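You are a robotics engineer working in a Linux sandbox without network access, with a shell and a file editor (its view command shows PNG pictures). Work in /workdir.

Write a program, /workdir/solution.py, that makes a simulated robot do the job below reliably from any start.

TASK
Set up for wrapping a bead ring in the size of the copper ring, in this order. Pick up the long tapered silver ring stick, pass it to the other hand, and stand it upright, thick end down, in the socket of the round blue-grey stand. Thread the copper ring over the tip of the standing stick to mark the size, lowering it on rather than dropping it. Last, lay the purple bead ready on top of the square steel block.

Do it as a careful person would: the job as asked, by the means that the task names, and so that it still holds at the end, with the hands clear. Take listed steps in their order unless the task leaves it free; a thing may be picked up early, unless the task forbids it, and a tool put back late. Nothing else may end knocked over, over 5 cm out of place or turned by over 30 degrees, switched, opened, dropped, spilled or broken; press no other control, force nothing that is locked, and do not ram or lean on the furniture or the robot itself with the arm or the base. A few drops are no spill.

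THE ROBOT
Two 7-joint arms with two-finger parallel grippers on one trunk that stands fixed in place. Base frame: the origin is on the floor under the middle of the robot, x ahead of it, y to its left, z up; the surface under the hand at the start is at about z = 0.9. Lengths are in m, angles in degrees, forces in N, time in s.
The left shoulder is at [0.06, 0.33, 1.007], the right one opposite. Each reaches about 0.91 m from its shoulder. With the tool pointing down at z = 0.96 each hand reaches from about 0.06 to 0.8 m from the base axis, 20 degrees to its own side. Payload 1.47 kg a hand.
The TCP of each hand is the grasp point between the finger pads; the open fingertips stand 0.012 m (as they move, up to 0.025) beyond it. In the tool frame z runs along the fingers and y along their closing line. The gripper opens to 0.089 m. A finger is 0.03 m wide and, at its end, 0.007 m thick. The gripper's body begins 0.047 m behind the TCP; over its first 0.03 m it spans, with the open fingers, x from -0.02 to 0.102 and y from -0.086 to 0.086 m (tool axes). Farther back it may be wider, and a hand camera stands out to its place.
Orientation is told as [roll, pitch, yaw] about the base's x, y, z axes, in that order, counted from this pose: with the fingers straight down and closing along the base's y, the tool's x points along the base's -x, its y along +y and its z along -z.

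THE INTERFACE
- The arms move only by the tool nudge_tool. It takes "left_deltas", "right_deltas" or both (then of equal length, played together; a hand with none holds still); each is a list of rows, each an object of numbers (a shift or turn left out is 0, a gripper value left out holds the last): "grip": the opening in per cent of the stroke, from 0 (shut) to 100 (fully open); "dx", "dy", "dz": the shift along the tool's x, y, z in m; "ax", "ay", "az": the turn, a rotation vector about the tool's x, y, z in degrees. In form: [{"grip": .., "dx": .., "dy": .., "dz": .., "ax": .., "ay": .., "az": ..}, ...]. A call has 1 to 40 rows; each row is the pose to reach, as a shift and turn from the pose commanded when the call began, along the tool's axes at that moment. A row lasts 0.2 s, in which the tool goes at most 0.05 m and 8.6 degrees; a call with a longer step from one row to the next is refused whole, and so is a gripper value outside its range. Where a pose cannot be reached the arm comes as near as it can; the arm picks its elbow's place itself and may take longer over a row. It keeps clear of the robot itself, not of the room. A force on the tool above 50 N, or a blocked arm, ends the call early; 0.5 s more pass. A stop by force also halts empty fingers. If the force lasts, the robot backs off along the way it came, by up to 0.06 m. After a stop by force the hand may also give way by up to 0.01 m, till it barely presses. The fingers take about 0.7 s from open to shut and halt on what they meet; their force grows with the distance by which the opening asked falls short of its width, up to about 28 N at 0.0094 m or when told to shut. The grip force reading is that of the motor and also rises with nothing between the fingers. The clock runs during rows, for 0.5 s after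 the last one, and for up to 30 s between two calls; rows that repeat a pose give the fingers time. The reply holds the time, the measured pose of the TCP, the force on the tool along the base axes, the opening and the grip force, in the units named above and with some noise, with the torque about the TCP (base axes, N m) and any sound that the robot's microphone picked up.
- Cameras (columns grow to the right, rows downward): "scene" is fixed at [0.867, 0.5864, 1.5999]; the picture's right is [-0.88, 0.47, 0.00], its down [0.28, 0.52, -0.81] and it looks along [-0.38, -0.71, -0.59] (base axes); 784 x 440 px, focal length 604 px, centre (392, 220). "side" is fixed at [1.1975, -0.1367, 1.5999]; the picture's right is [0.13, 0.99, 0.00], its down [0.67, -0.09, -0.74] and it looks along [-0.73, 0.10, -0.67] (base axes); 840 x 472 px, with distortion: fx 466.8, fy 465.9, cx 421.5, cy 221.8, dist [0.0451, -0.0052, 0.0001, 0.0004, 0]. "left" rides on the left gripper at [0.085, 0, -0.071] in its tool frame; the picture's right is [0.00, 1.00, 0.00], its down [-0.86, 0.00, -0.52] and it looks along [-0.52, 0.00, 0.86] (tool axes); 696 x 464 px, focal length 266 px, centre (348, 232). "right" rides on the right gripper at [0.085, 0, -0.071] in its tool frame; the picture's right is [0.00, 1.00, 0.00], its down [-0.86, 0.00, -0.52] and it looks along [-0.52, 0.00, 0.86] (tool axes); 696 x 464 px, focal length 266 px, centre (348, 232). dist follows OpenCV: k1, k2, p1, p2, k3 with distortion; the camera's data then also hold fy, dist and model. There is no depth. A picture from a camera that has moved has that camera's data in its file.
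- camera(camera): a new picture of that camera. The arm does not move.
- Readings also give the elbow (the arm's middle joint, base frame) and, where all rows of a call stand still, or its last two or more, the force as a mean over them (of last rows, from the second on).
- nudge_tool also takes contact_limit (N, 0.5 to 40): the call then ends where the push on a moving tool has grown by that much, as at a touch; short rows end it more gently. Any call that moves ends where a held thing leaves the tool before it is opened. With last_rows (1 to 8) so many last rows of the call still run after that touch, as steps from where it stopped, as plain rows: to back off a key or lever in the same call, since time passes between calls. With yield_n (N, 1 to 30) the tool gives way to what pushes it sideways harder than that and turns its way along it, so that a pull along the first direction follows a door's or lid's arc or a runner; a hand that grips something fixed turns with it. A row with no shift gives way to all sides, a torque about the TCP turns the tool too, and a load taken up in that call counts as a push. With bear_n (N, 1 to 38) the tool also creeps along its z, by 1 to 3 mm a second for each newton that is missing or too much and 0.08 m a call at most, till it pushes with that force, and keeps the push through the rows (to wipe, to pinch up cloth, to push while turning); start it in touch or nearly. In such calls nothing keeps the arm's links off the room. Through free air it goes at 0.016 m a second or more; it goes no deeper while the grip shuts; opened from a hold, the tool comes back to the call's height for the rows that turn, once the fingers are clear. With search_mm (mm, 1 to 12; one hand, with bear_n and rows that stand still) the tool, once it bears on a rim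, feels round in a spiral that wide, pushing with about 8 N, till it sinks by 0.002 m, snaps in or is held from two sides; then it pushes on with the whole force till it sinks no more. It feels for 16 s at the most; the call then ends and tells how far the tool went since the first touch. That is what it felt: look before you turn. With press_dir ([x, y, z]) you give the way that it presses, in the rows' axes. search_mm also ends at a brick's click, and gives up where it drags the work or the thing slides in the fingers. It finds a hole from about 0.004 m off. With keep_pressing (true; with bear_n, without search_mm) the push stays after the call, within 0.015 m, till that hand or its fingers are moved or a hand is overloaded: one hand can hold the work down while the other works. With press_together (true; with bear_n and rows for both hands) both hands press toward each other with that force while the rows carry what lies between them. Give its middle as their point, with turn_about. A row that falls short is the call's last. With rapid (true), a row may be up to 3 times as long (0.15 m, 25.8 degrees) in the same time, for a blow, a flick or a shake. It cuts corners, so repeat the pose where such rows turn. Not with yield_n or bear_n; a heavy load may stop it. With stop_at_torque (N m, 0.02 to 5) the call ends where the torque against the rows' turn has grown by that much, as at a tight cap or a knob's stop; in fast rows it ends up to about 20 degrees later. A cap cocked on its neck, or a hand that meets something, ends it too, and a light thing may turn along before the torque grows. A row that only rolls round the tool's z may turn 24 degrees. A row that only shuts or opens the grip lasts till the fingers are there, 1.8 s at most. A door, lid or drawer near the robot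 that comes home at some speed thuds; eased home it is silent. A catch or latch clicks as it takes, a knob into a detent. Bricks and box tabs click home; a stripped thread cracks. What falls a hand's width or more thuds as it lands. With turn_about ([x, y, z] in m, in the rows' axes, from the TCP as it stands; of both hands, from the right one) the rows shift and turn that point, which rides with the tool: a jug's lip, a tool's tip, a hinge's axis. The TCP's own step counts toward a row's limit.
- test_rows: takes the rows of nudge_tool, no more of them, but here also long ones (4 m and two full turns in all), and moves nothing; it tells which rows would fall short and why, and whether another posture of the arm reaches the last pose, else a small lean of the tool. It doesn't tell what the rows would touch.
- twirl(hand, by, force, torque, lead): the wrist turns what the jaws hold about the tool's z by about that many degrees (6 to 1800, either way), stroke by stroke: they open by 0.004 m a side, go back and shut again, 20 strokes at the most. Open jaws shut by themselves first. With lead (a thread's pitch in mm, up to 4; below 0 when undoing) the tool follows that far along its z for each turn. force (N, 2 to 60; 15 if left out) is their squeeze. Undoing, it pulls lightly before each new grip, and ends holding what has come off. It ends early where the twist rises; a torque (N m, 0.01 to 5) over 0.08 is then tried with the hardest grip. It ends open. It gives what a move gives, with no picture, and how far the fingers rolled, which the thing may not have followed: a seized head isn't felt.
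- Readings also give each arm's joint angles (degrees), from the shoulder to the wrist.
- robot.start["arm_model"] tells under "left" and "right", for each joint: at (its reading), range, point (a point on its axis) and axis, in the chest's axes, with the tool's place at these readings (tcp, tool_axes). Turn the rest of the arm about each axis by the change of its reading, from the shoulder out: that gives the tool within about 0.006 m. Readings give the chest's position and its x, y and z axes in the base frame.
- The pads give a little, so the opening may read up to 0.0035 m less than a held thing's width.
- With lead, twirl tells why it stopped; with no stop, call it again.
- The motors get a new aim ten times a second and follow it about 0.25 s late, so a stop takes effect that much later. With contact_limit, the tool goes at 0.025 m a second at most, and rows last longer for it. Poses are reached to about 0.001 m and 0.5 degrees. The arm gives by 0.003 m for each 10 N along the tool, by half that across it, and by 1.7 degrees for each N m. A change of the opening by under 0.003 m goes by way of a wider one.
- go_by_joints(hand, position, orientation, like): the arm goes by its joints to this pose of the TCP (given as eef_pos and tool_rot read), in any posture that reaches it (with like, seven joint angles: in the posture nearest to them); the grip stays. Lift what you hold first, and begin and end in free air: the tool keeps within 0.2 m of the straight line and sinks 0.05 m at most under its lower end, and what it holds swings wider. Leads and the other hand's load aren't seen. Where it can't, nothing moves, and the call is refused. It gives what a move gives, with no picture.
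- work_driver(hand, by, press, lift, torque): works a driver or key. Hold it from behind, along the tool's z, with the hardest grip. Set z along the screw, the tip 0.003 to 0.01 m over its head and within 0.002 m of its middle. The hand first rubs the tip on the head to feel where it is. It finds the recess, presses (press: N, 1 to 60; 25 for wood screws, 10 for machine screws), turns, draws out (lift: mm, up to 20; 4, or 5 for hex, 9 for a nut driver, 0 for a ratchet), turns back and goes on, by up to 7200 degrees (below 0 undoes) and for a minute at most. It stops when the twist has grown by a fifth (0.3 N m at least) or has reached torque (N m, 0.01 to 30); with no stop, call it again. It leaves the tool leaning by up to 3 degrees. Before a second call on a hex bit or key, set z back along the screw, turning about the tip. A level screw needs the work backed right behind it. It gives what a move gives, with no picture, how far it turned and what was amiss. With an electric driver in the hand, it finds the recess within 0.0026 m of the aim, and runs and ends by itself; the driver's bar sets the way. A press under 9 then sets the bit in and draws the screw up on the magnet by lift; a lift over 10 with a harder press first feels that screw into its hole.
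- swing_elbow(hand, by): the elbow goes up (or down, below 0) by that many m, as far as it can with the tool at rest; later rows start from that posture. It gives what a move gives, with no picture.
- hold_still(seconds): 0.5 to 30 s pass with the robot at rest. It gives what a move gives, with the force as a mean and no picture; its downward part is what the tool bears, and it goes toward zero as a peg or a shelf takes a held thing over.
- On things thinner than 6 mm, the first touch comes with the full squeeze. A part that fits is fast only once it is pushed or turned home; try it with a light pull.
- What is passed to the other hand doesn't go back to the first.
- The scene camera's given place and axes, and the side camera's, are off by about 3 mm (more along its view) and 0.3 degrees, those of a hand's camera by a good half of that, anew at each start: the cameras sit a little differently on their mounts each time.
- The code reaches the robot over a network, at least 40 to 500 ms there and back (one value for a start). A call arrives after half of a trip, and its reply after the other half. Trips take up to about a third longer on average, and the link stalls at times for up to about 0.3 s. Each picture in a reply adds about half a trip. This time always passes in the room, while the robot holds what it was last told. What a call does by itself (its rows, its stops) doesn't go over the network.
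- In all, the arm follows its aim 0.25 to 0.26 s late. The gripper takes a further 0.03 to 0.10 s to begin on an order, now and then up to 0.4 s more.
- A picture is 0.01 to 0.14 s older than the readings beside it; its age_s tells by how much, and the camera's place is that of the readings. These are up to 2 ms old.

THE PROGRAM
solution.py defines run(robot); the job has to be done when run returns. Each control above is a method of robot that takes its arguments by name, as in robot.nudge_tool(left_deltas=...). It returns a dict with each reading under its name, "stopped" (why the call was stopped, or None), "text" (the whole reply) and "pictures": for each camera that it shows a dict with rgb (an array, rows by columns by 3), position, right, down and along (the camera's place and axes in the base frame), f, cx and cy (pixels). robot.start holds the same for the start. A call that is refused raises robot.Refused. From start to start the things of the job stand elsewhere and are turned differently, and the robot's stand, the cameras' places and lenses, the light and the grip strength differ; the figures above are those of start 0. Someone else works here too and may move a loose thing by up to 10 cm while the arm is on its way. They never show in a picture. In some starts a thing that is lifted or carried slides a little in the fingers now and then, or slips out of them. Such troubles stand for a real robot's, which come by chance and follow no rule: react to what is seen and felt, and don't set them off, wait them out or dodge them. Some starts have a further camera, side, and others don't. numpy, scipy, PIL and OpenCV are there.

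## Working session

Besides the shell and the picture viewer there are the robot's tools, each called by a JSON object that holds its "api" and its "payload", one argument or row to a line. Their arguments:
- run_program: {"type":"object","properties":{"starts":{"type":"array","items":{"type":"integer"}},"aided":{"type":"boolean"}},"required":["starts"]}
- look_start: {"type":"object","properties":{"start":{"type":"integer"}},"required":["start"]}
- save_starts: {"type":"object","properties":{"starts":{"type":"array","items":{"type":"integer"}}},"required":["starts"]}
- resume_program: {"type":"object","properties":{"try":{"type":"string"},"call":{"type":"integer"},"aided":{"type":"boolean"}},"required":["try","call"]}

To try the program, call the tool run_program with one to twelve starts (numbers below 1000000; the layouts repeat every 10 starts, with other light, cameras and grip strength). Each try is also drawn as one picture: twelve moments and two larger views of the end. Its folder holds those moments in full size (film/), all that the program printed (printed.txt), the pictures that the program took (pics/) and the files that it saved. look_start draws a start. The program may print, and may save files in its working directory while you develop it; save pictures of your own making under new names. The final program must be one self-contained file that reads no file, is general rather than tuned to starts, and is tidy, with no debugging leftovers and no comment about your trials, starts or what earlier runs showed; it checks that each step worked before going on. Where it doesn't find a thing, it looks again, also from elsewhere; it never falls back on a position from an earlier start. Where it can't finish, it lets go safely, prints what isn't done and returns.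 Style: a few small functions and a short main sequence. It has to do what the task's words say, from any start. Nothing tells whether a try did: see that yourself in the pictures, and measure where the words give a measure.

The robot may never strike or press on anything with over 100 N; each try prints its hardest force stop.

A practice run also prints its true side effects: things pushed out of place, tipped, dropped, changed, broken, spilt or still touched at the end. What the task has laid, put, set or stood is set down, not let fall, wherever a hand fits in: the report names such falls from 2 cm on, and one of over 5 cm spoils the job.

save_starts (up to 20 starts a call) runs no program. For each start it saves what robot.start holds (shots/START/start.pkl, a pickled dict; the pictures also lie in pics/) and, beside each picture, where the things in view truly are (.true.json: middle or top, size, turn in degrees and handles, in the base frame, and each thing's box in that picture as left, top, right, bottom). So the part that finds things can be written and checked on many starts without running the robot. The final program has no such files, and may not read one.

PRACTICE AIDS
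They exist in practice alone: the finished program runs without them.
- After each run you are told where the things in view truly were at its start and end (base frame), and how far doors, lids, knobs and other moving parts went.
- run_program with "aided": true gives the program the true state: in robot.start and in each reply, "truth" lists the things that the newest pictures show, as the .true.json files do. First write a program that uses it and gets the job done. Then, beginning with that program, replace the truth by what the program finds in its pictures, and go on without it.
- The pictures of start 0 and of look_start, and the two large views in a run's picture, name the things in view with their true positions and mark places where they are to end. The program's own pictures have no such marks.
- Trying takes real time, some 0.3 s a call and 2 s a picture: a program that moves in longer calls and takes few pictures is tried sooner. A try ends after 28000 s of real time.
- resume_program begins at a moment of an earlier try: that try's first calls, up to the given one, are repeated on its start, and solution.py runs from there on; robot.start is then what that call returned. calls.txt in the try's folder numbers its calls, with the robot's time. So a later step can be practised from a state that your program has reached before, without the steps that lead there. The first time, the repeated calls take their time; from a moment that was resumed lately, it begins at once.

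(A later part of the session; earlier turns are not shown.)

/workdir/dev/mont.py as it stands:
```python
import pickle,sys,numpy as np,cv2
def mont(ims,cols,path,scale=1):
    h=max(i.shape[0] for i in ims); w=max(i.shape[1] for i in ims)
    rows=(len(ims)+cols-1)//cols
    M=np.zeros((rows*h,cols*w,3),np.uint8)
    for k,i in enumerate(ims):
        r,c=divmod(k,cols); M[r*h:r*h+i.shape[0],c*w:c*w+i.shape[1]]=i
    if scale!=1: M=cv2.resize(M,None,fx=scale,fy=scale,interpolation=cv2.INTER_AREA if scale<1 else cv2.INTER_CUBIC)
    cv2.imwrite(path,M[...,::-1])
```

```bash
cd /workdir/dev; cat p_1top.py p_2arm.py
```

```text
# ---------------------------------------------------------------- things on the table

@dataclass(frozen=True)
class Thing:
    """How a thing looks from above."""
    name: str
    outline: object    # distance from its edge (below 0 inside) at places u, v along and across it
    colour: object     # how like the thing a spot is that is so much lighter, redder and bluer than the table
    radius: float      # of a circle round it
    height: float      # at which the outline is seen
    grain: float       # its finest detail
    turns: range       # the ways it may lie, in degrees
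    least: float       # the poorest match that counts


STICK = Thing("ring stick",
              lambda u, v: np.maximum(np.abs(v) - 0.75 * stick_radius(u + STICK_LENGTH / 2), np.abs(u) - STICK_LENGTH / 2),
              lambda light, red, blue: np.minimum(blue / 0.4, 1),
              radius=STICK_LENGTH / 2, height=THICK_R, grain=0.004, turns=range(0, 360, 3), least=0.66)
STAND = Thing("stand",
              lambda u, v: np.hypot(u, v) - STAND_R,
              lambda light, red, blue: np.clip(np.min([blue / 0.6, -red / 0.25, -light / 0.4], 0), 0, 1),
              radius=STAND_R, height=STAND_FOOT, grain=0.004, turns=range(1), least=0.72)
RING = Thing("copper ring",
             lambda u, v: np.abs(np.hypot(u, v) - RING_R + 0.001) - 0.002,
             lambda light, red, blue: np.clip(red / 0.2, -0.15, 2),
             radius=RING_R, height=RING_HEIGHT / 2, grain=0.0015, turns=range(1), least=0.48)
BEAD = Thing("purple bead",
             lambda u, v: (np.hypot(u / BEAD_LENGTH, v / BEAD_WIDTH) - 0.5) * BEAD_WIDTH,
             lambda light, red, blue: np.clip((blue + np.minimum(red, 0.15) - 0.5) / 0.5, 0, 1),
             radius=BEAD_LENGTH / 2, height=BEAD_HEIGHT / 2, grain=0.002, turns=range(0, 180, 30), least=0.55)
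BLOCK = Thing("steel block",
              lambda u, v: np.maximum(np.abs(u), np.abs(v)) - BLOCK_SIDE / 2,
              lambda light, red, blue: np.clip(np.minimum(blue / 0.4, 3 + red / 0.12), 0, 1),
              radius=0.71 * BLOCK_SIDE, height=BLOCK_TOP, grain=0.003, turns=range(0, 90, 10), least=0.78)


def top_view(pictures, centre, reach, step):
    """Points of a level grid, the tint seen there (sharper pictures count for more), and whether any picture shows them."""
    x, y = (np.arange(-count, count + 1) * step for count in np.broadcast_to(np.ceil(np.divide(reach, step)), 2))
    grid = centre + np.dstack(np.meshgrid(x, y, 0.0, indexing="ij"))
    tint, total = 0.0, 1e-9
    for picture in pictures:
        uv, rays = picture.pixels(grid), picture.eye - grid
        weight = picture.sample(picture.free, uv) * (picture.focal[0] / 700 * rays[..., 2] / np.sum(rays ** 2, -1)) ** 4
        tint, total = tint + weight[..., None] * picture.sample(picture.tint, uv), total + weight
    return grid, np.float32(tint / total[..., None]), np.float32(total > 1e-3)


def matches(thing, pictures, centre, reach, step, turns):
    """Points round the centre, how well the thing's outline fits the colours at each, and its best turn there."""
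    margin = 4 * thing.grain
    border = int((thing.radius + margin) / step) + 1
    grid, tint, seen = top_view(pictures, centre + thing.height * UP, np.add(reach, border * step), step)
    like = thing.colour(*np.moveaxis(tint, -1, 0))
    x, y = np.mgrid[-border:border + 1, -border:border + 1] * step
    scores = []
    for c, s, _ in level(np.array(turns, float)):
        distance = thing.outline(c * x + s * y, c * y - s * x)
        window = (np.abs(distance) < margin) / np.sum(np.abs(distance) < margin)
        shape = np.clip(0.5 - distance / thing.grain, 0, 1)
        total = lambda image, kernel: cv2.matchTemplate(image * seen, np.float32(kernel * window), cv2.TM_CCORR)
        share = np.maximum(total(seen, 1), 0.1)
        a, b, aa, bb, ab = (total(*pair) / share for pair in
                            ((like, 1), (seen, shape), (like ** 2, 1), (seen, shape ** 2), (like, shape)))
        scores.append((ab - a * b) / np.sqrt((np.abs(aa - a * a) + 0.02) * (np.abs(bb - b * b) + 0.001)) * np.minimum(1, share / 0.6))
    return grid[border:-border, border:-border] - thing.height * UP, np.max(scores, 0), np.array(turns)[np.argmax(scores, 0)]


def best_match(thing, pictures, centre, reach):
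    """The quality, place and turn of the best match for a thing within reach of a centre."""
    places, scores, turns = matches(thing, pictures, centre, reach, thing.grain, thing.turns)
    found = []
    for _ in range(3):
        best = np.unravel_index(np.argmax(scores), scores.shape)
        scores[np.linalg.norm(places - places[best], axis=-1) < thing.radius + 0.01] = -1
        near = turns[best] + thing.turns.step * np.linspace(-1, 1, 9 if len(thing.turns) > 1 else 1)
        fine_places, fine_scores, fine_turns = matches(thing, pictures, places[best], 3 * thing.grain, thing.grain / 4, near)
        best = np.unravel_index(np.argmax(fine_scores), fine_scores.shape)
        found.append((fine_scores[best], fine_places[best], fine_turns[best]))
    return max(found, key=lambda match: match[0])


def lying_stick(place, turn):
    """The foot and axis of a stick that lies on its taper with its middle over a place."""
    slope = (THICK_R - TIP_R) / (STICK_LENGTH - BAND_AT)
    return place - STICK_LENGTH / 2 * level(turn) + (THICK_R + slope * BAND_AT) * UP, unit(level(turn) - slope * UP)


def slide_to_band(pictures, place, turn):
    """A lying stick's place, shifted along it until its band and its ends fit the pictures."""
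    places = place + np.linspace(-0.1, 0.1, 201)[:, None] * level(turn)
    feet, axis = lying_stick(places, turn)
    return places[np.argmax(sum(stick_score(picture, feet, np.tile(axis, (len(feet), 1)), 1.5) for picture in pictures))]


def clutter_posts(pictures, known):
    """Posts (x, y, radius, top) on whatever else lies on the table; a thing is taken to be as high as it is wide."""
    step = 0.003
    grid, tint, _ = top_view(pictures, WORK_MIDDLE + 0.008 * UP, WORK_REACH, step)
    light, red, blue = np.moveaxis(tint, -1, 0)
    foreign = np.uint8((light < -0.7) | (np.abs(red) > 0.22) | (blue > 0.4))
    _, labels, stats, _ = cv2.connectedComponentsWithStats(foreign)
    foreign[stats[labels, cv2.CC_STAT_AREA] * step ** 2 > 0.03] = 0    # the floor beyond the table
    for x, y, radius, _ in known:
        foreign[np.hypot(grid[..., 0] - x, grid[..., 1] - y) < radius + 0.012] = 0
    width = cv2.dilate(2 * step * cv2.distanceTransform(foreign, cv2.DIST_L2, 3), np.ones((11, 11))) * foreign
    width = cv2.dilate(width, np.ones((3, 3)))[::4, ::4]
    taken = width > 2.5 * step
    return np.c_[grid[::4, ::4, :2][taken], np.full(taken.sum(), step), TABLE + np.minimum(width[taken], 0.07)]


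# ---------------------------------------------------------------- arms

# Spheres (x, y, z, radius) in tool axes round the gripper's body, its box, its camera and the wrist.
HAND_SPHERES = np.array([
    [0, 0.028, -0.075, 0.031], [0, -0.028, -0.075, 0.031], [0, 0.02, -0.112, 0.037], [0, -0.02, -0.112, 0.037],
    [0, 0, -0.15, 0.046], [0, 0, -0.185, 0.054], [0, 0, -0.24, 0.054],
    [-0.04, 0, -0.1, 0.028], [0.06, 0, -0.105, 0.013], [0.088, 0, -0.081, 0.018]])


class Arm:
    """One arm: its readings, its kinematics, and moves that keep clear of the bench and of the other arm."""

    def __init__(self, bench, side):
        start = bench.robot.start
        model, chest = start["arm_model"][side], np.array(start["chest axes"]).T
        self.bench, self.side = bench, side
        self.outward = 1.0 if side == "left" else -1.0
        self.q0 = np.radians(model["at"])
        self.low, self.high = np.radians(model["range"]).T
        self.points = np.array(model["point"]) @ chest.T + start["chest position"]
        self.axes = unit(np.array(model["axis"]) @ chest.T)
        self.p0 = chest @ model["tcp"] + start["chest position"]
        self.R0 = Rotation.from_matrix(chest @ np.array(model["tool_axes"]).T).as_matrix()
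        self.held = None                   # the thing in the fingers
        self.held_pose = None              # its origin and its axis, in tool axes
        self.camera_shift = np.zeros(3)    # true less stated place of the hand camera, in tool axes

    def reading(self, name):
        return np.array(self.bench.readings[f"{self.side}_{name}"])

    p = property(lambda self: self.reading("eef_pos"))
    R = property(lambda self: Rotation.from_euler("xyz", self.reading("tool_rot"), True).as_matrix() @ FINGERS_DOWN)
    q = property(lambda self: np.radians(self.reading("joint angles")))
    width = property(lambda self: float(self.reading("gripper_width")))
    other = property(lambda self: next(arm for arm in self.bench.arms if arm is not self))

    @property
    def load(self):
        """Spheres round what is held, in tool axes."""
        if self.held is not STICK:
            return np.zeros((0, 4))
        s = np.linspace(0.01, STICK_LENGTH - 0.005, 14)
        return np.c_[self.held_pose[0] + s[:, None] * self.held_pose[1], stick_radius(s) + 0.002]

    def hold(self, thing, origin, axis, centred=False):
        """Note how a thing sits in the fingers; centred puts it midway between them."""
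        keep = [1, 0 if centred else 1, 1]
        self.held, self.held_pose = thing, (self.R.T @ (origin - self.p) * keep, unit(self.R.T @ axis * keep))

    def carried(self):
        """The held thing's origin and axis in the base frame."""
        return self.p + self.R @ self.held_pose[0], self.R @ self.held_pose[1]

    def upright_at(self, place, turn=0.0):
        """The tool's place and axes that set the held thing upright at a place, turned on by so many degrees."""
        righted = Rotation.from_euler("z", turn, degrees=True) * Rotation.align_vectors([UP], [self.carried()[1]])[0]
        R = righted.as_matrix() @ self.R
        return place - R @ self.held_pose[0], R

    def forward(self, q):
        """TCP, tool axes, joint points and joint axes for each row of joint angles."""
        R, t, points, axes = np.tile(np.eye(3), (len(q), 1, 1)), np.zeros((len(q), 3)), [], []
        for point, axis, turn in zip(self.points, self.axes, (q - self.q0).T):
            points.append(R @ point + t)
            axes.append(R @ axis)
            K, turn = np.cross(np.eye(3), axis), turn[:, None, None]
            R = R @ (np.eye(3) + np.sin(turn) * K + (1 - np.cos(turn)) * (K @ K))
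            t = points[-1] - R @ point
        return R @ self.p0 + t, R @ self.R0, np.stack(points, 1), np.stack(axes, 1)

    def inverse(self, p, R, q, rounds):
        """Joint angles near the rows of q for the poses p, R, and which of them got there."""
        for _ in range(rounds):
            now_p, now_R, points, axes = self.forward(q)
            error = np.hstack([p - now_p, 0.3 * Rotation.from_matrix(R @ now_R.swapaxes(1, 2)).as_rotvec()])
            J = np.concatenate([np.cross(axes, now_p[:, None] - points), 0.3 * axes], 2)
            step = (J @ np.linalg.solve(J.swapaxes(1, 2) @ J + 2e-4 * np.eye(6), error[..., None]))[..., 0]
            step *= 0.5 / np.maximum(0.5, np.abs(step).max(1, keepdims=True))
            q = np.clip(q + step, self.low + 0.1, self.high - 0.1)
        return q, np.linalg.norm(error, axis=1) < 0.001

    def spheres(self, q, width=None):
        """Centres and radii of spheres round the arm; the first eight are the fingers, the last ones the load."""
        p, R, points, axes = self.forward(q)
        y = (self.width if width is None else width) / 2
        fingers = [[x, s * (y + 0.004), 0.013, 0.011] for x in (-0.007, 0.007) for s in (-1, 1)]
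        fingers += [[0, s * (y + dy), z, r] for dy, z, r in ((0.005, -0.015, 0.017), (0.02, -0.048, 0.02)) for s in (-1, 1)]
        hand = np.vstack([fingers, HAND_SPHERES])
        shoulder, elbow, wrist = points[:, 0], points[:, 3], points[:, 4]
        forearm = axes[:, 4] * np.sum((elbow - wrist) * axes[:, 4], 1, keepdims=True)
        links = [shoulder + k * (points[:, 2] - shoulder) for k in (0.35, 0.7)]
        links += [wrist + k * forearm for k in (0.4, 0.6, 0.8, 1.0)]
        links += [centre + s * 0.045 * axes[:, j] for s in (-1, 1)
                  for centre, j in ((elbow, 3), (wrist, 5), (wrist + 0.2 * forearm, 5))]
        in_base = lambda spheres: p[:, None] + spheres[:, :3] @ R.swapaxes(1, 2)
        return (np.concatenate([in_base(hand), np.stack(links, 1), in_base(self.load)], 1),
                np.r_[hand[:, 3], np.full(len(links), 0.06), self.load[:, 3]])

    def gaps(self, q, width=None, touching=None):
        """Room left round each sphere; fingers and load may meet the table and the thing given as touching."""
        centres, radii = self.spheres(q, width)
        may_touch = np.zeros(len(radii), bool)
        may_touch[:8] = may_touch[len(radii) - len(self.load):] = touching is not None
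        gap = np.where(may_touch, 1.0, np.minimum(centres[..., 2] - TABLE, centres[..., 0] + 0.3))
        for thing, posts in self.bench.posts.items():
            aside = np.linalg.norm(centres[..., None, :2] - posts[:, :2], axis=-1) - posts[:, 2]
            to_posts = np.hypot(np.maximum(aside, 0), np.maximum(centres[..., 2:] - posts[:, 3], 0)).min(-1, initial=1)
            gap = np.minimum(gap, np.where(may_touch & (thing is touching), 1.0, to_posts))
        others, other_radii = self.other.spheres(self.other.q[None])
        solid = len(other_radii) - (len(self.other.load) if touching is STICK else 0)
        to_other = np.linalg.norm(centres[..., None, :] - others[0, :solid], axis=-1) - other_radii[:solid]
        return np.minimum(gap, to_other.min(-1)) - radii

    def plan(self, options, width=None, touching=None):
        """The cheapest option (tool axes, places passed in a line, extra cost): its cost, index and first posture."""
        seeds = max(3, 600 // len(options))
        R, places, cost = (np.repeat(np.array(column, float), seeds, 0) for column in zip(*options))
        q = self.q0 * [1, 0, 0, 1, 0, 0.6, 0] + RNG.normal(size=(len(R), 7)) * [0.5, 0.5, 0.6, 0.4, 1.0, 0.8, 1.7]
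        q[::seeds] = self.q
        first, good = self.inverse(places[:, 0], R, q, 30)
        cost += 0.3 * np.linalg.norm((first - self.q) * [1, 1, 1, 1, 0.6, 0.6, 0.4], axis=1)
        alive, q = np.flatnonzero(good), first[good]
        for k in range(places.shape[1]):
            if not len(alive):
                break
            q, good = self.inverse(places[alive, k], R[alive], q, 8)
            gap = self.gaps(q, width, touching)
            cost[alive] += (np.sum(np.maximum(0, 1 - gap / 0.04) ** 2, 1) + self.strain(q)) / places.shape[1]
            good &= gap.min(1) > 0.001
            alive, q = alive[good], q[good]
        if not len(alive):
            return np.inf, None, None
        best = alive[np.argmin(cost[alive])]
        return cost[best], best // seeds, first[best]

    def strain(self, q):
        """Cost of postures near a joint's limit, stretched out, with a low elbow or a straight wrist."""
        near = lambda value, scale: np.maximum(0, 1 - value / scale) ** 2
        points = self.forward(q)[2]
        return (3 * near(np.minimum(q - self.low, self.high - q), 0.5).sum(1) + 3 * near(np.abs(q[:, 3] - 0.4), 0.6)
                + near(np.abs(q[:, 5]), 0.4) + 2 * near(points[:, 3, 2] - points[:, 0, 2], 0.2)
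                + 2 * near(2.6 - np.abs(q[:, [0, 2]]), 1.0).sum(1))

    def route(self, goal):
        """Postures on a clear way to the goal, straight in the joints or by way of one or two others."""
        start = self.q
        needed = np.minimum(0.035, self.gaps(np.array([start, goal])).min(0) - 0.004)

        def clear(a, b):
            steps = np.linspace(a, b, int(np.abs(b - a).max() / 0.06) + 3)
            return all((self.gaps(part) >= needed).all() for part in (steps[::5], steps))

        if clear(start, goal):
            return [start, goal]
        p, R = self.forward(np.array([start, goal]))[:2]
        for spread in (0.03, 0.06, 0.1, 0.15, 0.2):
            raised = [self.inverse(p[k] + spread * (UP + RNG.normal(size=(40, 3))), R[k], np.tile(q, (40, 1)), 15)[0]
                      for k, q in enumerate((start, goal))]
            between = start + RNG.random((40, 1)) * (goal - start) + 3 * spread * RNG.normal(size=(40, 7))
            between = np.clip(between, self.low + 0.1, self.high - 0.1)
            ways = [[start, via, goal] for via in np.vstack(raised + [between])]
            ways += [[start, a, b, goal] for a, b in zip(*raised)]
            for way in sorted(ways, key=lambda way: np.linalg.norm(np.diff(way, axis=0), axis=1).sum()):
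                if all(map(clear, way, way[1:])):
                    return way
        raise Setback(f"the {self.side} arm finds no clear way")

    def stride(self, a, b, halvings=2):
        """Go from one posture to another nearby; where that is refused, in shorter strides or in a straight line."""
        (p,), (R,) = self.forward(b[None])[:2]
        angles = Rotation.from_matrix(R @ FINGERS_DOWN).as_euler("xyz", degrees=True)
        try:
            stopped = self.bench.call("go_by_joints", hand=self.side, position=p.tolist(), orientation=angles.tolist(),
                                      like=np.degrees(b).tolist())["stopped"]
        except self.bench.robot.Refused:
            if halvings:
                self.stride(a, (a + b) / 2, halvings - 1)
                return self.stride((a + b) / 2, b, halvings - 1)
            stopped = self.line(p, R)
        if stopped:
            raise Setback(f"the {self.side} arm was stopped on its way")

    def travel(self, goal):
        """Go through free air to a posture, in strides short enough for the arm to keep to the route."""
        way = self.route(goal)
        for a, b in zip(way, way[1:]):
            postures = np.linspace(a, b, int(np.abs((b - a) * [1, 1, 1, 1, 0.7, 0.7, 0.4]).max() / 0.7) + 2)
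            for pair in zip(postures, postures[1:]):
                self.stride(*pair)

    def go(self, options, width=None, touching=None):
        """Travel to the first place of the best option."""
        _, index, posture = self.plan(options, width, touching)
        if index is None:
            raise Setback(f"the {self.side} arm has no room or reach")
        self.travel(posture)
        return options[index]

    def nudge(self, rows, **limits):
        return self.bench.call("nudge_tool", **{f"{self.side}_deltas": rows}, **limits)["stopped"]

    def line(self, p, R=None, speed=0.1, **limits):
        """Move the tool straight to a pose; returns why it was stopped, or None."""
        shift = self.R.T @ (p - self.p)
        turn = np.zeros(3) if R is None else Rotation.from_matrix(self.R.T @ R).as_rotvec(degrees=True)
        count = min(38, int(max(np.linalg.norm(shift) / (0.2 * speed), np.linalg.norm(turn) / 5)) + 1)
        steps = np.minimum(1, np.arange(1, count + 3) / count)[:, None] * np.r_[shift, turn]
        return self.nudge([dict(zip(("dx", "dy", "dz", "ax", "ay", "az"), step.tolist())) for step in steps], **limits)

    def lower(self, p, force=2.0, beyond=0.005):
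        """Go down toward p, slowly at the end, until something is touched; returns how far short of p that was."""
        if not self.line(p + 0.008 * UP, contact_limit=force + 1):
            self.line(p - beyond * UP, speed=0.007, contact_limit=force)
        return self.p[2] - p[2]

    def press_down(self, force, **limits):
        self.nudge([{}] * 10, bear_n=force, press_dir=(self.R.T @ -UP).tolist(), **limits)

    def grip(self, width):
        """Open or shut the fingers to this width."""
        self.nudge([{"grip": 100 * width / STROKE}] * 3)

    def let_go(self, width=0.06):
        """Open the fingers and draw them back."""
        self.held = None
        self.grip(width)
        self.line(self.p - 0.07 * self.R[:, 2])

    def carrying(self, places):
        """Options that take the held thing, upright and turned any way, through these places."""
        ways = [[self.upright_at(place, turn) for place in places] for turn in range(0, 360, 15)]
        return [(way[0][1], [p for p, _ in way], 0) for way in ways]

    def park(self):
        """Go out of the way, to the arm's own side."""
        aside = np.array([0.2, 0.62 * self.outward, TABLE + 0.35])
        if self.held:
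            self.go([option for x, y in product((0.35, 0.5), (0.3, 0.5))
                     for option in self.carrying([np.array([x, y * self.outward, TABLE + 0.1])])])
        elif np.linalg.norm(self.p - aside) > 0.01:
            self.go([(tool_axes(azimuth, 0), [aside], 0) for azimuth in range(0, 360, 30)])

    def look(self):
        return self.bench.look(self.side)


def views(point, distance, azimuths=range(0, 360, 30), slants=(0, 15)):
    """Options from which a hand camera looks at a point, toward one of the azimuths, slanted from straight down."""
    options = []
    for azimuth, slant in product(azimuths, slants):
        eye = point - distance * (level(azimuth) * np.sin(np.radians(slant)) - UP * np.cos(np.radians(slant)))
        options += [(R, [eye - R @ CAMERA_AT], 0) for R in (tool_axes(azimuth, slant - 20), tool_axes(azimuth + 180, -slant - 20))]
    return options
```

```bash
cd /workdir/dev; cat p_3bench.py p_4job.py t_debug.py
```

```text
# ---------------------------------------------------------------- the bench

OPENING = {STICK: 0.05, RING: 0.04, BEAD: 0.032}
HELD_WIDTH = {STICK: (0.01, 0.027), RING: (0.0195, 0.025), BEAD: (0.004, 0.017)}


class Bench:
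    """The robot, and what it knows of the things before it."""

    def __init__(self, robot):
        self.robot, self.readings = robot, dict(robot.start)
        self.arms = [Arm(self, "left"), Arm(self, "right")]
        self.places = {}        # thing: (middle of its underside, turn)
        self.posts = {}         # thing, or None for all others: rows of x, y, radius, top
        self.receiver = None    # the arm to which the stick was passed
        self.stood = False      # whether the stick has been stood in the socket
        for arm in self.arms:
            arm.camera_shift = camera_shift(self.picture(arm.side), arm.R, arm.width)

    def call(self, name, **arguments):
        """Work a control, and notice if a thing has left the fingers."""
        reply = getattr(self.robot, name)(**arguments)
        self.readings.update(reply)
        for arm in self.arms:
            if arm.held and arm.width < HELD_WIDTH[arm.held][0]:
                lost = arm.held
                arm.let_go()
                raise Setback(f"the {lost.name} slipped out of the fingers")
        return reply

    def picture(self, camera):
        """A camera's newest picture; a hand camera is placed by its arm's reading."""
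        data = self.readings["pictures"][camera]
        for arm in self.arms:
            if arm.side == camera:
                right, down, along = CAMERA_AXES @ arm.R.T
                data = dict(data, position=arm.p + arm.R @ (CAMERA_AT + arm.camera_shift), right=right, down=down, along=along)
        centres, radii = zip(*(arm.spheres(arm.q[None]) for arm in self.arms))
        return Picture(data, (np.hstack(centres)[0], np.hstack(radii)))

    def look(self, camera):
        self.call("camera", camera=camera)
        return self.picture(camera)

    def watch(self, options):
        """A picture from one of these poses, by the empty hand that gets there more easily."""
        arm = min((arm for arm in self.arms if not arm.held), key=lambda arm: arm.plan(options)[0])
        arm.go(options)
        return arm.look()

    def holder(self, thing):
        return next((arm for arm in self.arms if arm.held is thing), None)

    def note(self, thing, place, turn=0.0):
        """Remember where a thing is, and keep the arms clear of it."""
        self.places[thing] = place, turn
        posts = lambda *tiers: np.array([[*place[:2], radius, place[2] + top] for radius, top in tiers])
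        if thing is STICK:
            s = np.linspace(0, STICK_LENGTH, 25)
            points = place + (s[:, None] - STICK_LENGTH / 2) * level(turn)
            self.posts[STICK] = np.c_[points[:, :2], stick_radius(s), TABLE + 2 * stick_radius(s)]
        elif thing is STAND:
            self.posts[STAND] = posts((STAND_R, STAND_FOOT), (TUBE_R, STAND_TOP))
            if self.stood:
                self.posts[STICK] = posts((THICK_R, SEAT_HEIGHT), (RING_BORE_R, TIP_HEIGHT))
        else:
            self.posts[thing] = posts((thing.radius, BLOCK_TOP if thing is BLOCK else 2 * thing.height))

    def forget(self, thing):
        self.places.pop(thing, None)
        self.posts.pop(thing, None)

    def spot(self, thing, pictures, centre=WORK_MIDDLE, reach=WORK_REACH):
        """Look for a thing in these pictures, and note its place if they show it."""
        quality, place, turn = best_match(thing, pictures, centre, reach)
        if quality >= thing.least:
            self.note(thing, slide_to_band(pictures, place, turn) if thing is STICK else place, turn)
        return quality >= thing.least

    def overview(self, scatter):
        """Pictures of the whole table, from the fixed cameras and from above, the latter up to scatter off their usual places."""
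        self.park()
        pictures = [self.look(camera) for camera in self.robot.start["pictures"] if camera not in ("left", "right")]
        for x, y in product((0.68, 0.33), (0.26, -0.26)):
            point = np.array([x, y * (1 + 4 * scatter), TABLE]) + scatter * level(RNG.uniform(0, 360))
            with suppress(Setback):
                pictures.append(self.watch(views(point, 0.38, (0, 90, 270) if x > 0.5 or scatter else (0,), (0, 10))))
        return pictures

    def survey(self, things):
        """Find these things anew, and the clutter round them; while one is missing, look again from other places."""
        for scatter in (0, 0.05, 0.1):
            pictures = self.overview(scatter)
            things = [thing for thing in things if not self.spot(thing, pictures)]
            if not scatter:
                self.posts.pop(None, None)
                self.posts[None] = clutter_posts(pictures, [post for posts in self.posts.values() for post in posts])
            if not things:
                return
        for thing in things:
            self.forget(thing)

    def where(self, thing):
        if thing not in self.places:
            raise Setback(f"the {thing.name} is nowhere to be seen")
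        return self.places[thing]

    def look_again(self, thing, arm):
        """Look for a thing where it was, first from where the hand is, then from above; returns how far it has moved."""
        before = self.where(thing)[0]
        if not self.spot(thing, [arm.look()], before, 0.12):
            arm.go(views(before, 0.3))
            if not self.spot(thing, [arm.look()], before, 0.15):
                raise Setback(f"the {thing.name} is no longer where it was")
        return np.linalg.norm(self.where(thing)[0] - before)

    def park(self):
        for arm in sorted(self.arms, key=lambda arm: bool(arm.held)):
            arm.park()


# ---------------------------------------------------------------- picking up and putting down

def grasps(thing, place, turn, at=PICK_AT):
    """Options for gripping a thing that lies at a place, with the lowest corner of the fingertips on the surface."""
    if thing is STICK:
        place = place + (at - STICK_LENGTH / 2) * level(turn)
        ways = [(turn, -lean, lean / 40) for lean in range(15, 45, 5)] + [(turn, 0, 2), (turn, 15, 4)]
    elif thing is RING:
        ways = [(azimuth, RING_LEAN, 0) for azimuth in range(0, 360, 10)]
    else:
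        ways = [(turn + by, 0, (0, 6, 3, 6)[by // 45 % 4]) for by in range(0, 360, 45)]
    options = []
    for azimuth, lean, cost in ways:
        R = tool_axes(azimuth, lean)
        p = place - R @ [FINGER_HALF_WIDTH * np.sign(lean), 0, FINGERTIP]
        options.append((R, [p + HOVER * UP, p], cost))
    return options


def grasp_cost(arm, thing, place, turn=0.0, touching=None):
    return arm.plan(grasps(thing, place, turn), OPENING[thing], touching or thing)[0]


def hover(arm, thing, options):
    """Go to the start of an option for the thing's place until a look confirms that place; returns the option."""
    for _ in range(4):
        R = arm.go(options(*arm.bench.where(thing)), touching=thing)[0]
        moved = arm.bench.look_again(thing, arm)
        R, places, _ = max(options(*arm.bench.where(thing)), key=lambda option: np.trace(option[0].T @ R))
        if moved < 0.02 and np.linalg.norm(places[0] - arm.p) < 0.025 and np.trace(R.T @ arm.R) > 2.8:
            arm.line(places[0], R)
            return places
    raise Setback(f"the {thing.name} does not stay in one place")


def shut_on(arm, thing):
    arm.grip(0)
    if not HELD_WIDTH[thing][0] < arm.width < HELD_WIDTH[thing][1]:
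        arm.let_go()
        raise Setback(f"the fingers missed the {thing.name}")


def pick(bench, thing, later_cost):
    """Pick a thing up with the arm for which this and what follows cost least; returns that arm."""
    bench.park()
    arm = min(bench.arms, key=lambda arm: grasp_cost(arm, thing, *bench.where(thing)) + later_cost(arm))
    arm.grip(OPENING[thing])
    at = BALANCE_AT if arm is bench.receiver else PICK_AT
    above, down = hover(arm, thing, lambda place, turn: grasps(thing, place, turn, at))
    if arm.lower(down) > 0.004:
        arm.line(above)
        raise Setback(f"the fingers met something over the {thing.name}")
    arm.line(arm.p + 0.0007 * UP)
    shut_on(arm, thing)
    place, turn = bench.where(thing)
    arm.hold(thing, *(lying_stick(place, turn) if thing is STICK else (place + thing.height * UP, UP)), centred=True)
    bench.forget(thing)
    arm.line(arm.p + HOVER * UP)
    return arm


def put_down(arm):
    """Lay what an arm holds on a free part of the table."""
    origin, axis = arm.held_pose
    if arm.held is STICK:
        lean = np.degrees(np.arctan2(axis[2], -axis[0]))
        options = [(tool_axes(azimuth, lean), [np.array([x, y, TABLE + FINGERTIP + height]) for height in (0.08, 0.015)], 0)
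                   for x, y, azimuth in product((0.45, 0.6), (-0.3, 0, 0.3), range(0, 360, 45))]
    else:
        options = [option for x, y in product((0.45, 0.6), (-0.3, 0, 0.3))
                   for option in arm.carrying([np.array([x, y, TABLE + height]) for height in (0.06, 0.004)])]
    arm.lower(arm.go(options, touching=arm.held)[1][1], beyond=0.03)
    arm.let_go(OPENING[arm.held])


def measure_held(arm, pictures, shifts, tilt):
    """Find how a thing sits in the fingers; it may have slid along and across its axis and tilted between the pads."""
    origin, axis = arm.carried()
    closing = arm.R[:, 1]
    across = np.cross(closing, axis)
    spread = [shifts[0] * axis, shifts[1] * across, 0.0008 * closing, tilt * across, 0.01 * closing]
    match = stick_score if arm.held is STICK else ring_score
    origin, axis, quality = fit_pose(match, pictures, origin, axis, (arm.p - origin) @ axis, spread)
    if quality < 0.4:
        raise Setback(f"the {arm.held.name} cannot be made out in the fingers")
    arm.hold(arm.held, origin, axis)


def measure_upright(match, pictures, origin, doubt):
    """The origin, axis and quality of an upright thing that is expected near a place."""
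    spread = [0.0005 * UP, doubt * level(0), doubt * level(90), 0.002 * level(0), 0.002 * level(90)]
    return fit_pose(match, pictures, origin, UP, 0, spread)


def views_round(arm, point, distance, aparts, slants):
    """Options for looking at a point from so many degrees round from an arm's hand."""
    heading = azimuth_of(arm.R[:, 2])
    return views(point, distance, [heading + side * apart for side in (-1, 1) for apart in aparts], slants)


# ---------------------------------------------------------------- the three steps

def pass_stick(giver):
    """Hold the stick upright over the table and let the other hand take it lower down."""
    taker, height = giver.other, TABLE + 0.08
    taker.park()
    taker.grip(0.06)
    giver.go([option for x, y in product((0.42, 0.5, 0.58), (-0.12, 0, 0.12)) for option in giver.carrying([np.array([x, y, height])])
              if 35 < -giver.outward * azimuth_of(option[0][:, 2]) < 70])

    def takes():
        foot, axis = giver.carried()
        options = []
        for apart, lean in product((80, 90, 100, 115, 130), (50, 55, 60)):
            azimuth = azimuth_of(giver.R[:, 2]) + giver.outward * apart
            R = tool_axes(azimuth, lean)
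            p = foot + TAKE_AT * axis - 0.005 * R[:, 2]
            options.append((R, [p - 0.08 * level(azimuth), p], abs(apart - 90) / 20))
        return options

    R = taker.go(takes(), touching=STICK)[0]
    measure_held(giver, [taker.look(), giver.look()], (0.012, 0.003), 0.08)
    giver.line(*giver.upright_at(np.r_[giver.carried()[0][:2], height]))
    R, (before, at), _ = max(takes(), key=lambda option: np.trace(option[0].T @ R))
    taker.line(before, R)
    if taker.line(at, contact_limit=4):
        taker.line(before)
        raise Setback("the second hand bumped into the stick")
    shut_on(taker, STICK)
    taker.hold(STICK, *giver.carried(), centred=True)
    giver.bench.receiver = taker
    giver.let_go()


def insert_stick(arm):
    """Line the held stick up with the socket, lower it in and let go."""
    bench = arm.bench
    arm.other.park()
    stand = bench.where(STAND)[0]
    arm.go(arm.carrying([stand + height * UP for height in (STAND_TOP + 0.03, STAND_FOOT)]), touching=STAND)
    arm.other.go(views_round(arm, stand + STAND_TOP * UP, 0.2, (70, 90, 110), (50, 60, 70)))
    for doubt in (1.0, 0.5):
        pictures = [arm.other.look(), arm.look()]
        place, _, quality = measure_upright(stand_score, pictures, stand, 0.003 * doubt)
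        if quality < 0.25:
            raise Setback("the stand is no longer where it was")
        stand = np.r_[place[:2], TABLE]
        measure_held(arm, pictures, (0.008 * doubt, 0.002 * doubt), 0.05 * doubt)
        arm.line(*arm.upright_at(stand + (STAND_TOP + 0.008) * UP), contact_limit=4)
    rim, home = (arm.upright_at(stand + height * UP)[0] for height in (STAND_TOP, STAND_FOOT))
    if arm.lower(rim) > -0.003 or arm.lower(home, 3) > 0.004:
        arm.press_down(6, search_mm=6)
    if arm.p[2] - home[2] > 0.005:
        arm.line(rim + 0.03 * UP)
        raise Setback("the stick did not go into the socket")
    bench.stood = True
    bench.note(STAND, stand)
    arm.let_go()


def stand_stick(bench):
    def later_cost(arm):
        if bench.receiver:
            return 0 if arm is bench.receiver else 100
        return grasp_cost(arm.other, RING, bench.where(STAND)[0] + 0.1 * UP, touching=STAND)

    arm = bench.holder(STICK) or pick(bench, STICK, later_cost)
    if arm is not bench.receiver:
        pass_stick(arm)
    insert_stick(bench.receiver)


def stick_stands(bench):
    if not bench.stood:
        return False
    foot = bench.where(STAND)[0] + STAND_FOOT * UP
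    bench.stood = measure_upright(stick_score, [arm.look() for arm in bench.arms], foot, 0.0015)[2] > 0.4
    return bench.stood


def thread_ring(bench):
    stand = bench.where(STAND)[0]
    later_cost = lambda arm: sum(grasp_cost(arm, RING, stand + h * UP, touching=STICK) for h in (SEAT_HEIGHT, TIP_HEIGHT))
    arm = bench.holder(RING) or pick(bench, RING, later_cost)
    arm.other.park()
    arm.go(arm.carrying([stand + h * UP for h in (TIP_HEIGHT + 0.025, TIP_HEIGHT - 0.06, SEAT_HEIGHT)]), touching=STICK)
    pictures = [bench.watch(views_round(arm, stand + TIP_HEIGHT * UP, 0.17, (150, 165, 180), (50, 60))), arm.look()]
    foot, axis, quality = measure_upright(stick_score, pictures, stand + STAND_FOOT * UP, 0.0015)
    if quality < 0.3:
        raise Setback("the stick is no longer where it was")
    measure_held(arm, pictures, (0.0015, 0.002), 0.1)
    tip = foot + STICK_LENGTH * axis
    over, R = arm.upright_at(tip + RING.height * UP)
    home = over - (TIP_HEIGHT + RING.height - SEAT_HEIGHT) * UP
    arm.line(over + 0.008 * UP, R)
    if arm.lower(over, beyond=0.008) > -0.006 or not -0.013 < arm.lower(home, beyond=0.015) < 0.012:
        arm.line(over + 0.025 * UP)
        raise Setback("the ring did not go down the stick")
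    arm.let_go(0.05)


def ring_is_on(bench):
    seat = bench.where(STAND)[0] + SEAT_HEIGHT * UP
    picture = bench.watch(views(seat, 0.2, slants=(65, 80)))
    spread = [0.004 * UP, 0.001 * level(0), 0.001 * level(90), 0.02 * level(0), 0.02 * level(90)]
    return fit_pose(ring_score, [picture], seat, UP, 0, spread)[2] > 0.25


def lay_bead(bench):
    later_cost = lambda arm: grasp_cost(arm, BEAD, bench.where(BLOCK)[0] + BLOCK_TOP * UP, touching=BLOCK)
    arm = bench.holder(BEAD) or pick(bench, BEAD, later_cost)
    arm.other.park()
    above, down = hover(arm, BLOCK, lambda place, _: arm.carrying([place + (BLOCK_TOP + BEAD.height + h) * UP for h in (0.04, 0)]))
    if abs(arm.lower(down, beyond=0.008)) > 0.006:
        arm.line(above)
        raise Setback("the bead did not come down on the block")
    arm.let_go(0.03)


def bead_is_on(bench):
    top = bench.where(BLOCK)[0] + BLOCK_TOP * UP
    quality, place, _ = best_match(BEAD, [bench.watch(views(top, 0.18))], top, BLOCK_SIDE / 2)
    return quality > BEAD.least and np.linalg.norm(place - top) < BLOCK_SIDE / 2 - BEAD.radius


# ---------------------------------------------------------------- the job

STEPS = (("pass the stick to the other hand and stand it in the socket", STICK, STAND, stand_stick, stick_stands),
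         ("thread the copper ring on the stick", RING, STAND, thread_ring, ring_is_on),
         ("lay the purple bead on the block", BEAD, BLOCK, lay_bead, bead_is_on))


def carry_out(bench, thing, goal, step, is_done):
    """Try a step until a look shows it done; before each new try, find the thing and its goal anew."""
    setbacks = (Setback, bench.robot.Refused)
    for attempt in range(TRIES):
        try:
            if attempt:
                bench.survey([goal] if bench.holder(thing) else [goal, thing])
            step(bench)
        except setbacks as setback:
            print(f"Setback: {setback}.")
        with suppress(*setbacks):
            if not bench.holder(thing) and is_done(bench):
                return True
    return False


def clear_hands(bench):
    for arm in bench.arms:
        for _ in range(3):
            with suppress(Setback, bench.robot.Refused):
                if arm.held:
                    put_down(arm)
                arm.park()


def run(robot):
    bench = Bench(robot)
    with suppress(Setback, robot.Refused):
        bench.survey([STICK, STAND, RING, BEAD, BLOCK])
    for done, (_, *step) in enumerate(STEPS):
        if not carry_out(bench, *step):
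            print("Not done:", "; ".join(name for name, *_ in STEPS[done:]))
            break
    clear_hands(bench)


# ================= debugging wrapper (dev only)
import pickle, time, sys, traceback, contextlib
np.set_printoptions(precision=4,suppress=True,linewidth=170)
_S=dict(n=0,truth={})
def _tr(name):
    t=_S['truth'].get(name); return t and (t['centre'],t['yaw'],t['tilt'])
_call=Bench.call
def _dcall(self,name,**kw):
    _S['b']=self
    real=self.robot
    class Spy:
        Refused=real.Refused; start=real.start
        def __getattr__(s,k):
            def f(**kw):
                try: r=getattr(real,k)(**kw)
                except real.Refused as e: print('  REFUSED',k,{a:np.round(b,3).tolist() if isinstance(b,list) and not isinstance(b[0],dict) else b for a,b in kw.items()},e); raise
                _S['n']+=1
                for t in r.get('truth',[]):
                    if 'centre' in t: _S['truth'][t['name']]=t
                if k=='camera': print(f"  {_S['n']} camera",kw['camera'])
                for side in ('left','right'):
                    if side+'_deltas' in kw or kw.get('hand')==side:
                        print(f"  {_S['n']} {k[:5]} {side[0]} t{r['time']}",r[side+'_eef_pos'],r[side+'_tool_rot'],'F',r.get(side+'_mean force',r[side+'_force']),'w',r[side+'_gripper_width'],'q',np.round(r[side+'_joint angles']).astype(int),(r['stopped'] or '')[:110], [l[:100] for l in r['text'].split('\n') if l and not l.startswith(('stopped','left_','right_','chest','time','left joints','right joints'))] or '')
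                return r
            return f
    self.robot=Spy()
    try: return _call(self,name,**kw)
    finally: self.robot=real
Bench.call=_dcall
_pic=Bench.picture
def _dpic(self,camera):
    p=_pic(self,camera); p.tag=f"s{_S['n']:03d}_{camera}.pkl"
    sp=[arm.spheres(arm.q[None]) for arm in self.arms]
    d=dict(self.readings['pictures'][camera],position=p.eye,right=p.axes[0],down=p.axes[1],along=p.axes[2])
    pickle.dump((d,(np.vstack([c[0] for c,r in sp]),np.hstack([r for c,r in sp]))),open(p.tag,'wb')); return p
Bench.picture=_dpic
def _rec(kind,**d): _S.setdefault('rec',[]).append(dict(d,kind=kind,n=_S['n'],truth=dict(_S['truth']))); pickle.dump(_S['rec'],open('rec.pkl','wb'))
_fit=fit_pose
def fit_pose(match,pictures,origin,axis,pivot,spread):
    out=_fit(match,pictures,origin,axis,pivot,spread)
    who=sys._getframe(1).f_code.co_name
    if who.startswith('measure'): who=sys._getframe(2).f_code.co_name+'.'+who[8:]
    _rec('fit',match=match.__name__,who=who,pics=[p.tag for p in pictures],origin=origin,axis=axis,pivot=pivot,spread=np.array(spread),out=out)
    print('FIT',who,match.__name__,'q %.2f'%out[2],'origin',out[0],'d',((out[0]-origin)*1e3).round(1),'axis',out[1].round(3),'was',axis.round(3),'mid',out[0]+.145*out[1] if match is stick_score else '',_tr({stick_score:'ring stick',ring_score:'copper ring',stand_score:'ring stick stand'}[match]) or ''); return out
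_bm=best_match
def best_match(thing,pictures,centre,reach):
    out=_bm(thing,pictures,centre,reach); _rec('match',thing=thing.name,pics=[p.tag for p in pictures],centre=centre,reach=reach,out=out); print('MATCH',thing.name,'q %.2f'%out[0],out[1],out[2],len(pictures)); return out
_sl=slide_to_band
def slide_to_band(*a):
    out=_sl(*a); print('SLIDE',out); return out
_plan=Arm.plan
def _dplan(self,*a,**k):
    t=time.process_time(); out=_plan(self,*a,**k); print('  plan',self.side,sys._getframe(1).f_code.co_name,sys._getframe(2).f_code.co_name,'cost %.1f'%out[0],'%.1fs'%(time.process_time()-t)); return out
Arm.plan=_dplan
def _sb(self,msg): Exception.__init__(self,msg); print('SETBACK',msg); _S.setdefault('sb',[]).append(f"{_S['n']}:{msg}")
Setback.__init__=_sb
_run=run
def run(robot):
    with contextlib.redirect_stdout(open('log.txt','w',buffering=1)):
        try: _run(robot)
        except Exception: traceback.print_exc(file=sys.stdout); _S.setdefault('sb',[]).append('CRASH')
    print(_S.get('sb','ok'))
```

```bash
cd /workdir; ls runs | tail -20; ls runs/012_start10 | head -50; cat dev/lg; cat dev/off3.py
```

```text
008_start11
009_start12
009_start13
009_start14
009_start15
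009_start16
009_start17
009_start18
009_start19
009_start20
009_start21
009_start22
009_start23
010_start10
010_start11
010_start13
011_start11
012_start10
012_start11
012_start13
calls.txt
film
film.png
log.txt
pics
printed.txt
rec.pkl
s000_left.pkl
s000_right.pkl
s003_scene.pkl
s004_side.pkl
s007_left.pkl
s010_right.pkl
s013_left.pkl
s016_right.pkl
s025_right.pkl
s039_left.pkl
s040_right.pkl
s054_right.pkl
s055_left.pkl
s057_right.pkl
s058_left.pkl
s068_scene.pkl
s069_side.pkl
s072_right.pkl
s075_right.pkl
s079_right.pkl
s086_right.pkl
s087_left.pkl
s089_right.pkl
s090_left.pkl
s098_left.pkl
s099_right.pkl
s111_left.pkl
s122_right.pkl
s123_left.pkl
s132_left.pkl
s140_left.pkl
s149_left.pkl
s156_left.pkl
solution.py
#!/bin/sh
# lg run from to : compact log between call numbers
python3 - "$@" <<'P'
import sys,re,glob
f=glob.glob(f'/workdir/runs/{sys.argv[1]}/log.txt')[0]; a,b=int(sys.argv[2]),int(sys.argv[3]); n=0; full=len(sys.argv)>4
for l in open(f):
    m=re.match(r'  (\d+) ',l)
    if m: n=int(m[1])
    if a<=n<=b and (full or not re.search(r'go_by|camera|  plan',l)):
        l=l.rstrip().replace('the force on the tool changed by as much as was asked','TOUCH'); l=re.sub(r'; the comm.*','',l); l=re.sub(r' +',' ',l)
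        if not full: l=re.sub(r' q \[[^\]]*\]','',l)
        print(l[:260])
P
import pickle,json,glob,time,os,sys
for f in ('p_0head.py','p_1see.py','p_1top.py'): exec(open(f).read())
from mont import mont
np.set_printoptions(precision=4,suppress=True,linewidth=170)
def P(run,tag):
    d,sp=pickle.load(open(f'{run}/{tag}','rb')); p=Picture(d,sp); p.raw=d['rgb']; return p
def recs(pat,**kw):
    for run in sorted(glob.glob(f'../runs/{pat}')):
        if os.path.exists(run+'/rec.pkl'):
            for r in pickle.load(open(run+'/rec.pkl','rb')):
                if all(r.get(k)==v for k,v in kw.items()): r['run']=run; r['name']=run.split('/')[-1]; yield r
def load(r): return [P(r['run'],t) for t in r['pics']]
def crop(pic,point,half,k,curves=(),cols=((255,0,255),(0,255,0),(0,255,255))):
    u,v=pic.pixels(point).round().astype(int); hw,hh=(half,half) if np.isscalar(half) else half
    M=np.array([[k,0,k*(hw-u)],[0,k,k*(hh-v)]],float); im=cv2.warpAffine(pic.raw,M,(2*hw*k,2*hh*k),flags=cv2.INTER_CUBIC)
    for cs,col in zip(curves,cols):
        for c in cs:
            for x,y in pic.pixels(c)*k+M[:,2]:
                if abs(x)<5000 and abs(y)<5000: cv2.circle(im,(int(round(x)),int(round(y))),1,col,-1)
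    return im
def ring_curves(c,a):
    u=unit(np.cross(a,[1,0,0.])); v=np.cross(a,u); return [circle(c+s*.003*a,RING_R,np.linspace(0,6.28,30),u,v) for s in (-1,1)]
def stick_curves(pic,foot,axis):
    t=pic.eye-foot; t-=axis*(t@axis); u=unit(t); v=np.cross(axis,u); s=np.linspace(0,.29,40)[:,None]; l=THICK_R/np.linalg.norm(t)
    return [foot+s*axis+stick_radius(s)*(l*u+g*np.sqrt(1-l*l)*v) for g in (-1,1)]+[circle(foot+x*axis,stick_radius(x),np.linspace(-1.4,1.4,9),u,v) for x in (0,BAND_AT,.29)]
```

View /workdir/start0/pics/000_scene.png

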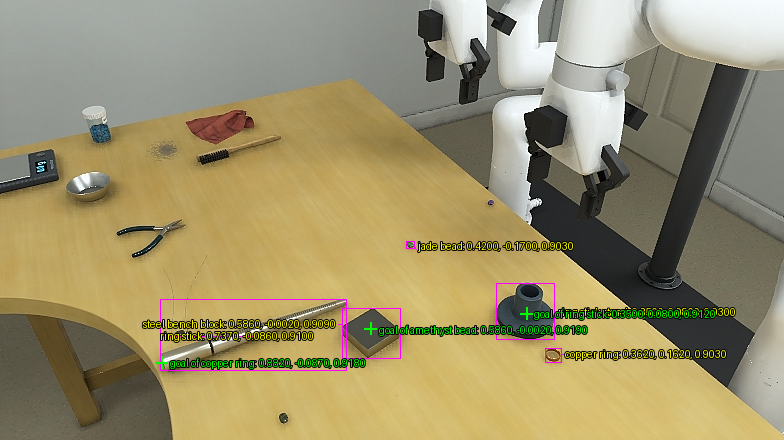

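```bash
cd /workdir; dev/lg 012_start10 36 105
```

```text
FIT pass_stick.held stick_score q 1.32 origin [0.5801 0.1193 0.9788] d [-0.2 -0.1 -1.3] axis [-0.002 -0.001 1. ] was [-0.002 -0. 1. ] mid [0.5798 0.1193 1.1238] ([0.58, 0.12, 1.123], -37.0, 0)
 41 nudge r t93.8 [0.5709, 0.1041, 1.1172] [-0.5, -76.8, 60.6] F [0.33, 0.08, -2.35] w 0.0215
 42 nudge l t95.0 [0.5063, 0.1623, 1.0673] [-0.2, -60.1, -29.6] F [-0.34, 0.0, -0.29] w 0.06
 43 nudge l t99.2 [0.5763, 0.1211, 1.0672] [-0.2, -60.1, -29.6] F [0.07, -0.33, -0.19] w 0.06
 44 nudge l t101.0 [0.5771, 0.1209, 1.0664] [0.3, -60.0, -30.3] F [0.34, 0.69, -0.17] w 0.0248
 45 nudge r t102.6 [0.5732, 0.1031, 1.1207] [1.1, -77.0, 58.9] F [1.82, -0.37, 1.73] w 0.0596
 46 nudge r t104.4 [0.5375, 0.0453, 1.1332] [0.9, -76.7, 59.2] F [0.11, -0.25, -0.12] w 0.06
FIT insert_stick.upright stand_score q 0.43 origin [0.3496 0.0803 0.8998] d [-0.4 -1.7 -0.2] axis [-0. -0. 1.] was [0. 0. 1.] mid ([0.35, 0.08, 0.93], -90.0, 0)
FIT insert_stick.held stick_score q 1.04 origin [0.3493 0.0822 0.9901] d [-0.8 -0.1 -0.1] axis [ 0.011 -0.001 1. ] was [ 0.002 -0.003 1. ] mid [0.351 0.0821 1.1351] ([0.351, 0.082, 1.135], -82.0, 1)
 56 nudge l t131.1 [0.3477, 0.0838, 1.0548] [0.5, -60.2, -75.6] F [0.06, 0.16, -2.44] w 0.0248
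FIT insert_stick.upright stand_score q 0.48 origin [0.3498 0.0803 0.8998] d [ 0.2 -0. -0.2] axis [-0. 0.001 1. ] was [0. 0. 1.] mid ([0.35, 0.08, 0.93], -90.0, 0)
FIT insert_stick.held stick_score q 1.13 origin [0.3483 0.0801 0.9678] d [ 0.1 -0.2 -0.1] axis [0.004 0.008 1. ] was [0.004 0.006 1. ] mid [0.3488 0.0812 1.1127] ([0.349, 0.081, 1.113], -82.0, 0)
 59 nudge l t137.7 [0.3493, 0.0833, 1.0553] [1.8, -59.8, -76.7] F [-0.01, -0.17, -2.55] w 0.0248
 60 nudge l t138.9 [0.3492, 0.0824, 1.0549] [1.7, -59.8, -76.6] F [-0.17, 0.09, -3.04] w 0.0248
 61 nudge l t141.1 [0.3491, 0.0836, 1.0472] [1.9, -59.8, -76.8] F [-0.1, -0.7, 0.7] w 0.0248 stopped in row 8 (left hand): TOUCH
 62 nudge l t147.5 [0.3501, 0.0861, 1.0208] [-2.9, -59.0, -75.2] F [0.67, 0.54, 1.35] w 0.0248 stopped in row 10 (left hand): it sank and bears again, or is held from two sides
 63 nudge l t149.1 [0.3482, 0.083, 1.078] [-2.9, -59.0, -75.0] F [-0.2, 0.04, -2.17] w 0.0248
SETBACK the stick did not go into the socket
Setback: the stick did not go into the socket.
SETBACK the right arm has no room or reach
MATCH stand q 0.89 [0.349 0.08 0.9 ] -1.0 5
FIT insert_stick.upright stand_score q 0.39 origin [0.349 0.0805 0.9002] d [0. 0.5 0.2] axis [-0.001 0.001 1. ] was [0. 0. 1.] mid ([0.35, 0.08, 0.93], -90.0, 0)
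FIT insert_stick.held stick_score q 1.12 origin [0.3505 0.0767 0.9902] d [ 2. -3.2 0.3] axis [-0.025 0.045 0.999] was [0.003 0.002 1. ] mid [0.3469 0.0832 1.135 ] ([0.347, 0.084, 1.135], -85.0, 3)
 88 nudge l t208.6 [0.3486, 0.0828, 1.0548] [-0.3, -57.1, -77.0] F [0.1, 0.18, -2.88] w 0.0248
FIT insert_stick.upright stand_score q 0.48 origin [0.3494 0.0802 0.9 ] d [ 0.4 -0.3 -0. ] axis [0. 0.001 1. ] was [0. 0. 1.] mid ([0.35, 0.08, 0.93], -90.0, 0)
FIT insert_stick.held stick_score q 1.04 origin [0.3496 0.0798 0.9676] d [ 0.1 -0.5 -0.2] axis [-0.008 0.004 1. ] was [-0.006 -0.001 1. ] mid [0.3484 0.0805 1.1126] ([0.348, 0.081, 1.113], -85.0, 1)
 91 nudge l t218.0 [0.3495, 0.0827, 1.0556] [-1.1, -56.5, -76.4] F [-0.17, 0.41, -2.77] w 0.0248
 92 nudge l t219.2 [0.3495, 0.0827, 1.0557] [-1.0, -56.5, -76.4] F [-0.07, 0.03, -2.16] w 0.0248
 93 nudge l t222.2 [0.3489, 0.0825, 1.0418] [-1.1, -56.5, -76.4] F [-0.03, -0.26, -2.34] w 0.0248
 94 nudge l t224.6 [0.3489, 0.0825, 1.0079] [-1.1, -56.5, -76.4] F [0.12, 0.09, -2.42] w 0.0248
 95 nudge l t226.8 [0.3493, 0.0829, 0.9993] [-1.1, -56.5, -76.4] F [-0.1, 0.3, 0.1] w 0.0248 stopped in row 8 (left hand): TOUCH
 96 nudge l t228.4 [0.3493, 0.0829, 0.9993] [-1.1, -56.5, -76.4] F [0.1, -0.11, -0.05] w 0.0607
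 97 nudge l t230.2 [0.3367, 0.1404, 1.037] [-1.1, -56.5, -76.4] F [-0.11, 0.05, -0.21] w 0.0607
FIT stick_stands.upright stick_score q 0.88 origin [0.3489 0.0801 0.9123] d [-0.5 -0. 0.3] axis [0.006 0.001 1. ] was [0. 0. 1.] mid [0.3497 0.0802 1.0572] ([0.35, 0.081, 1.057], -85.0, 0)
```

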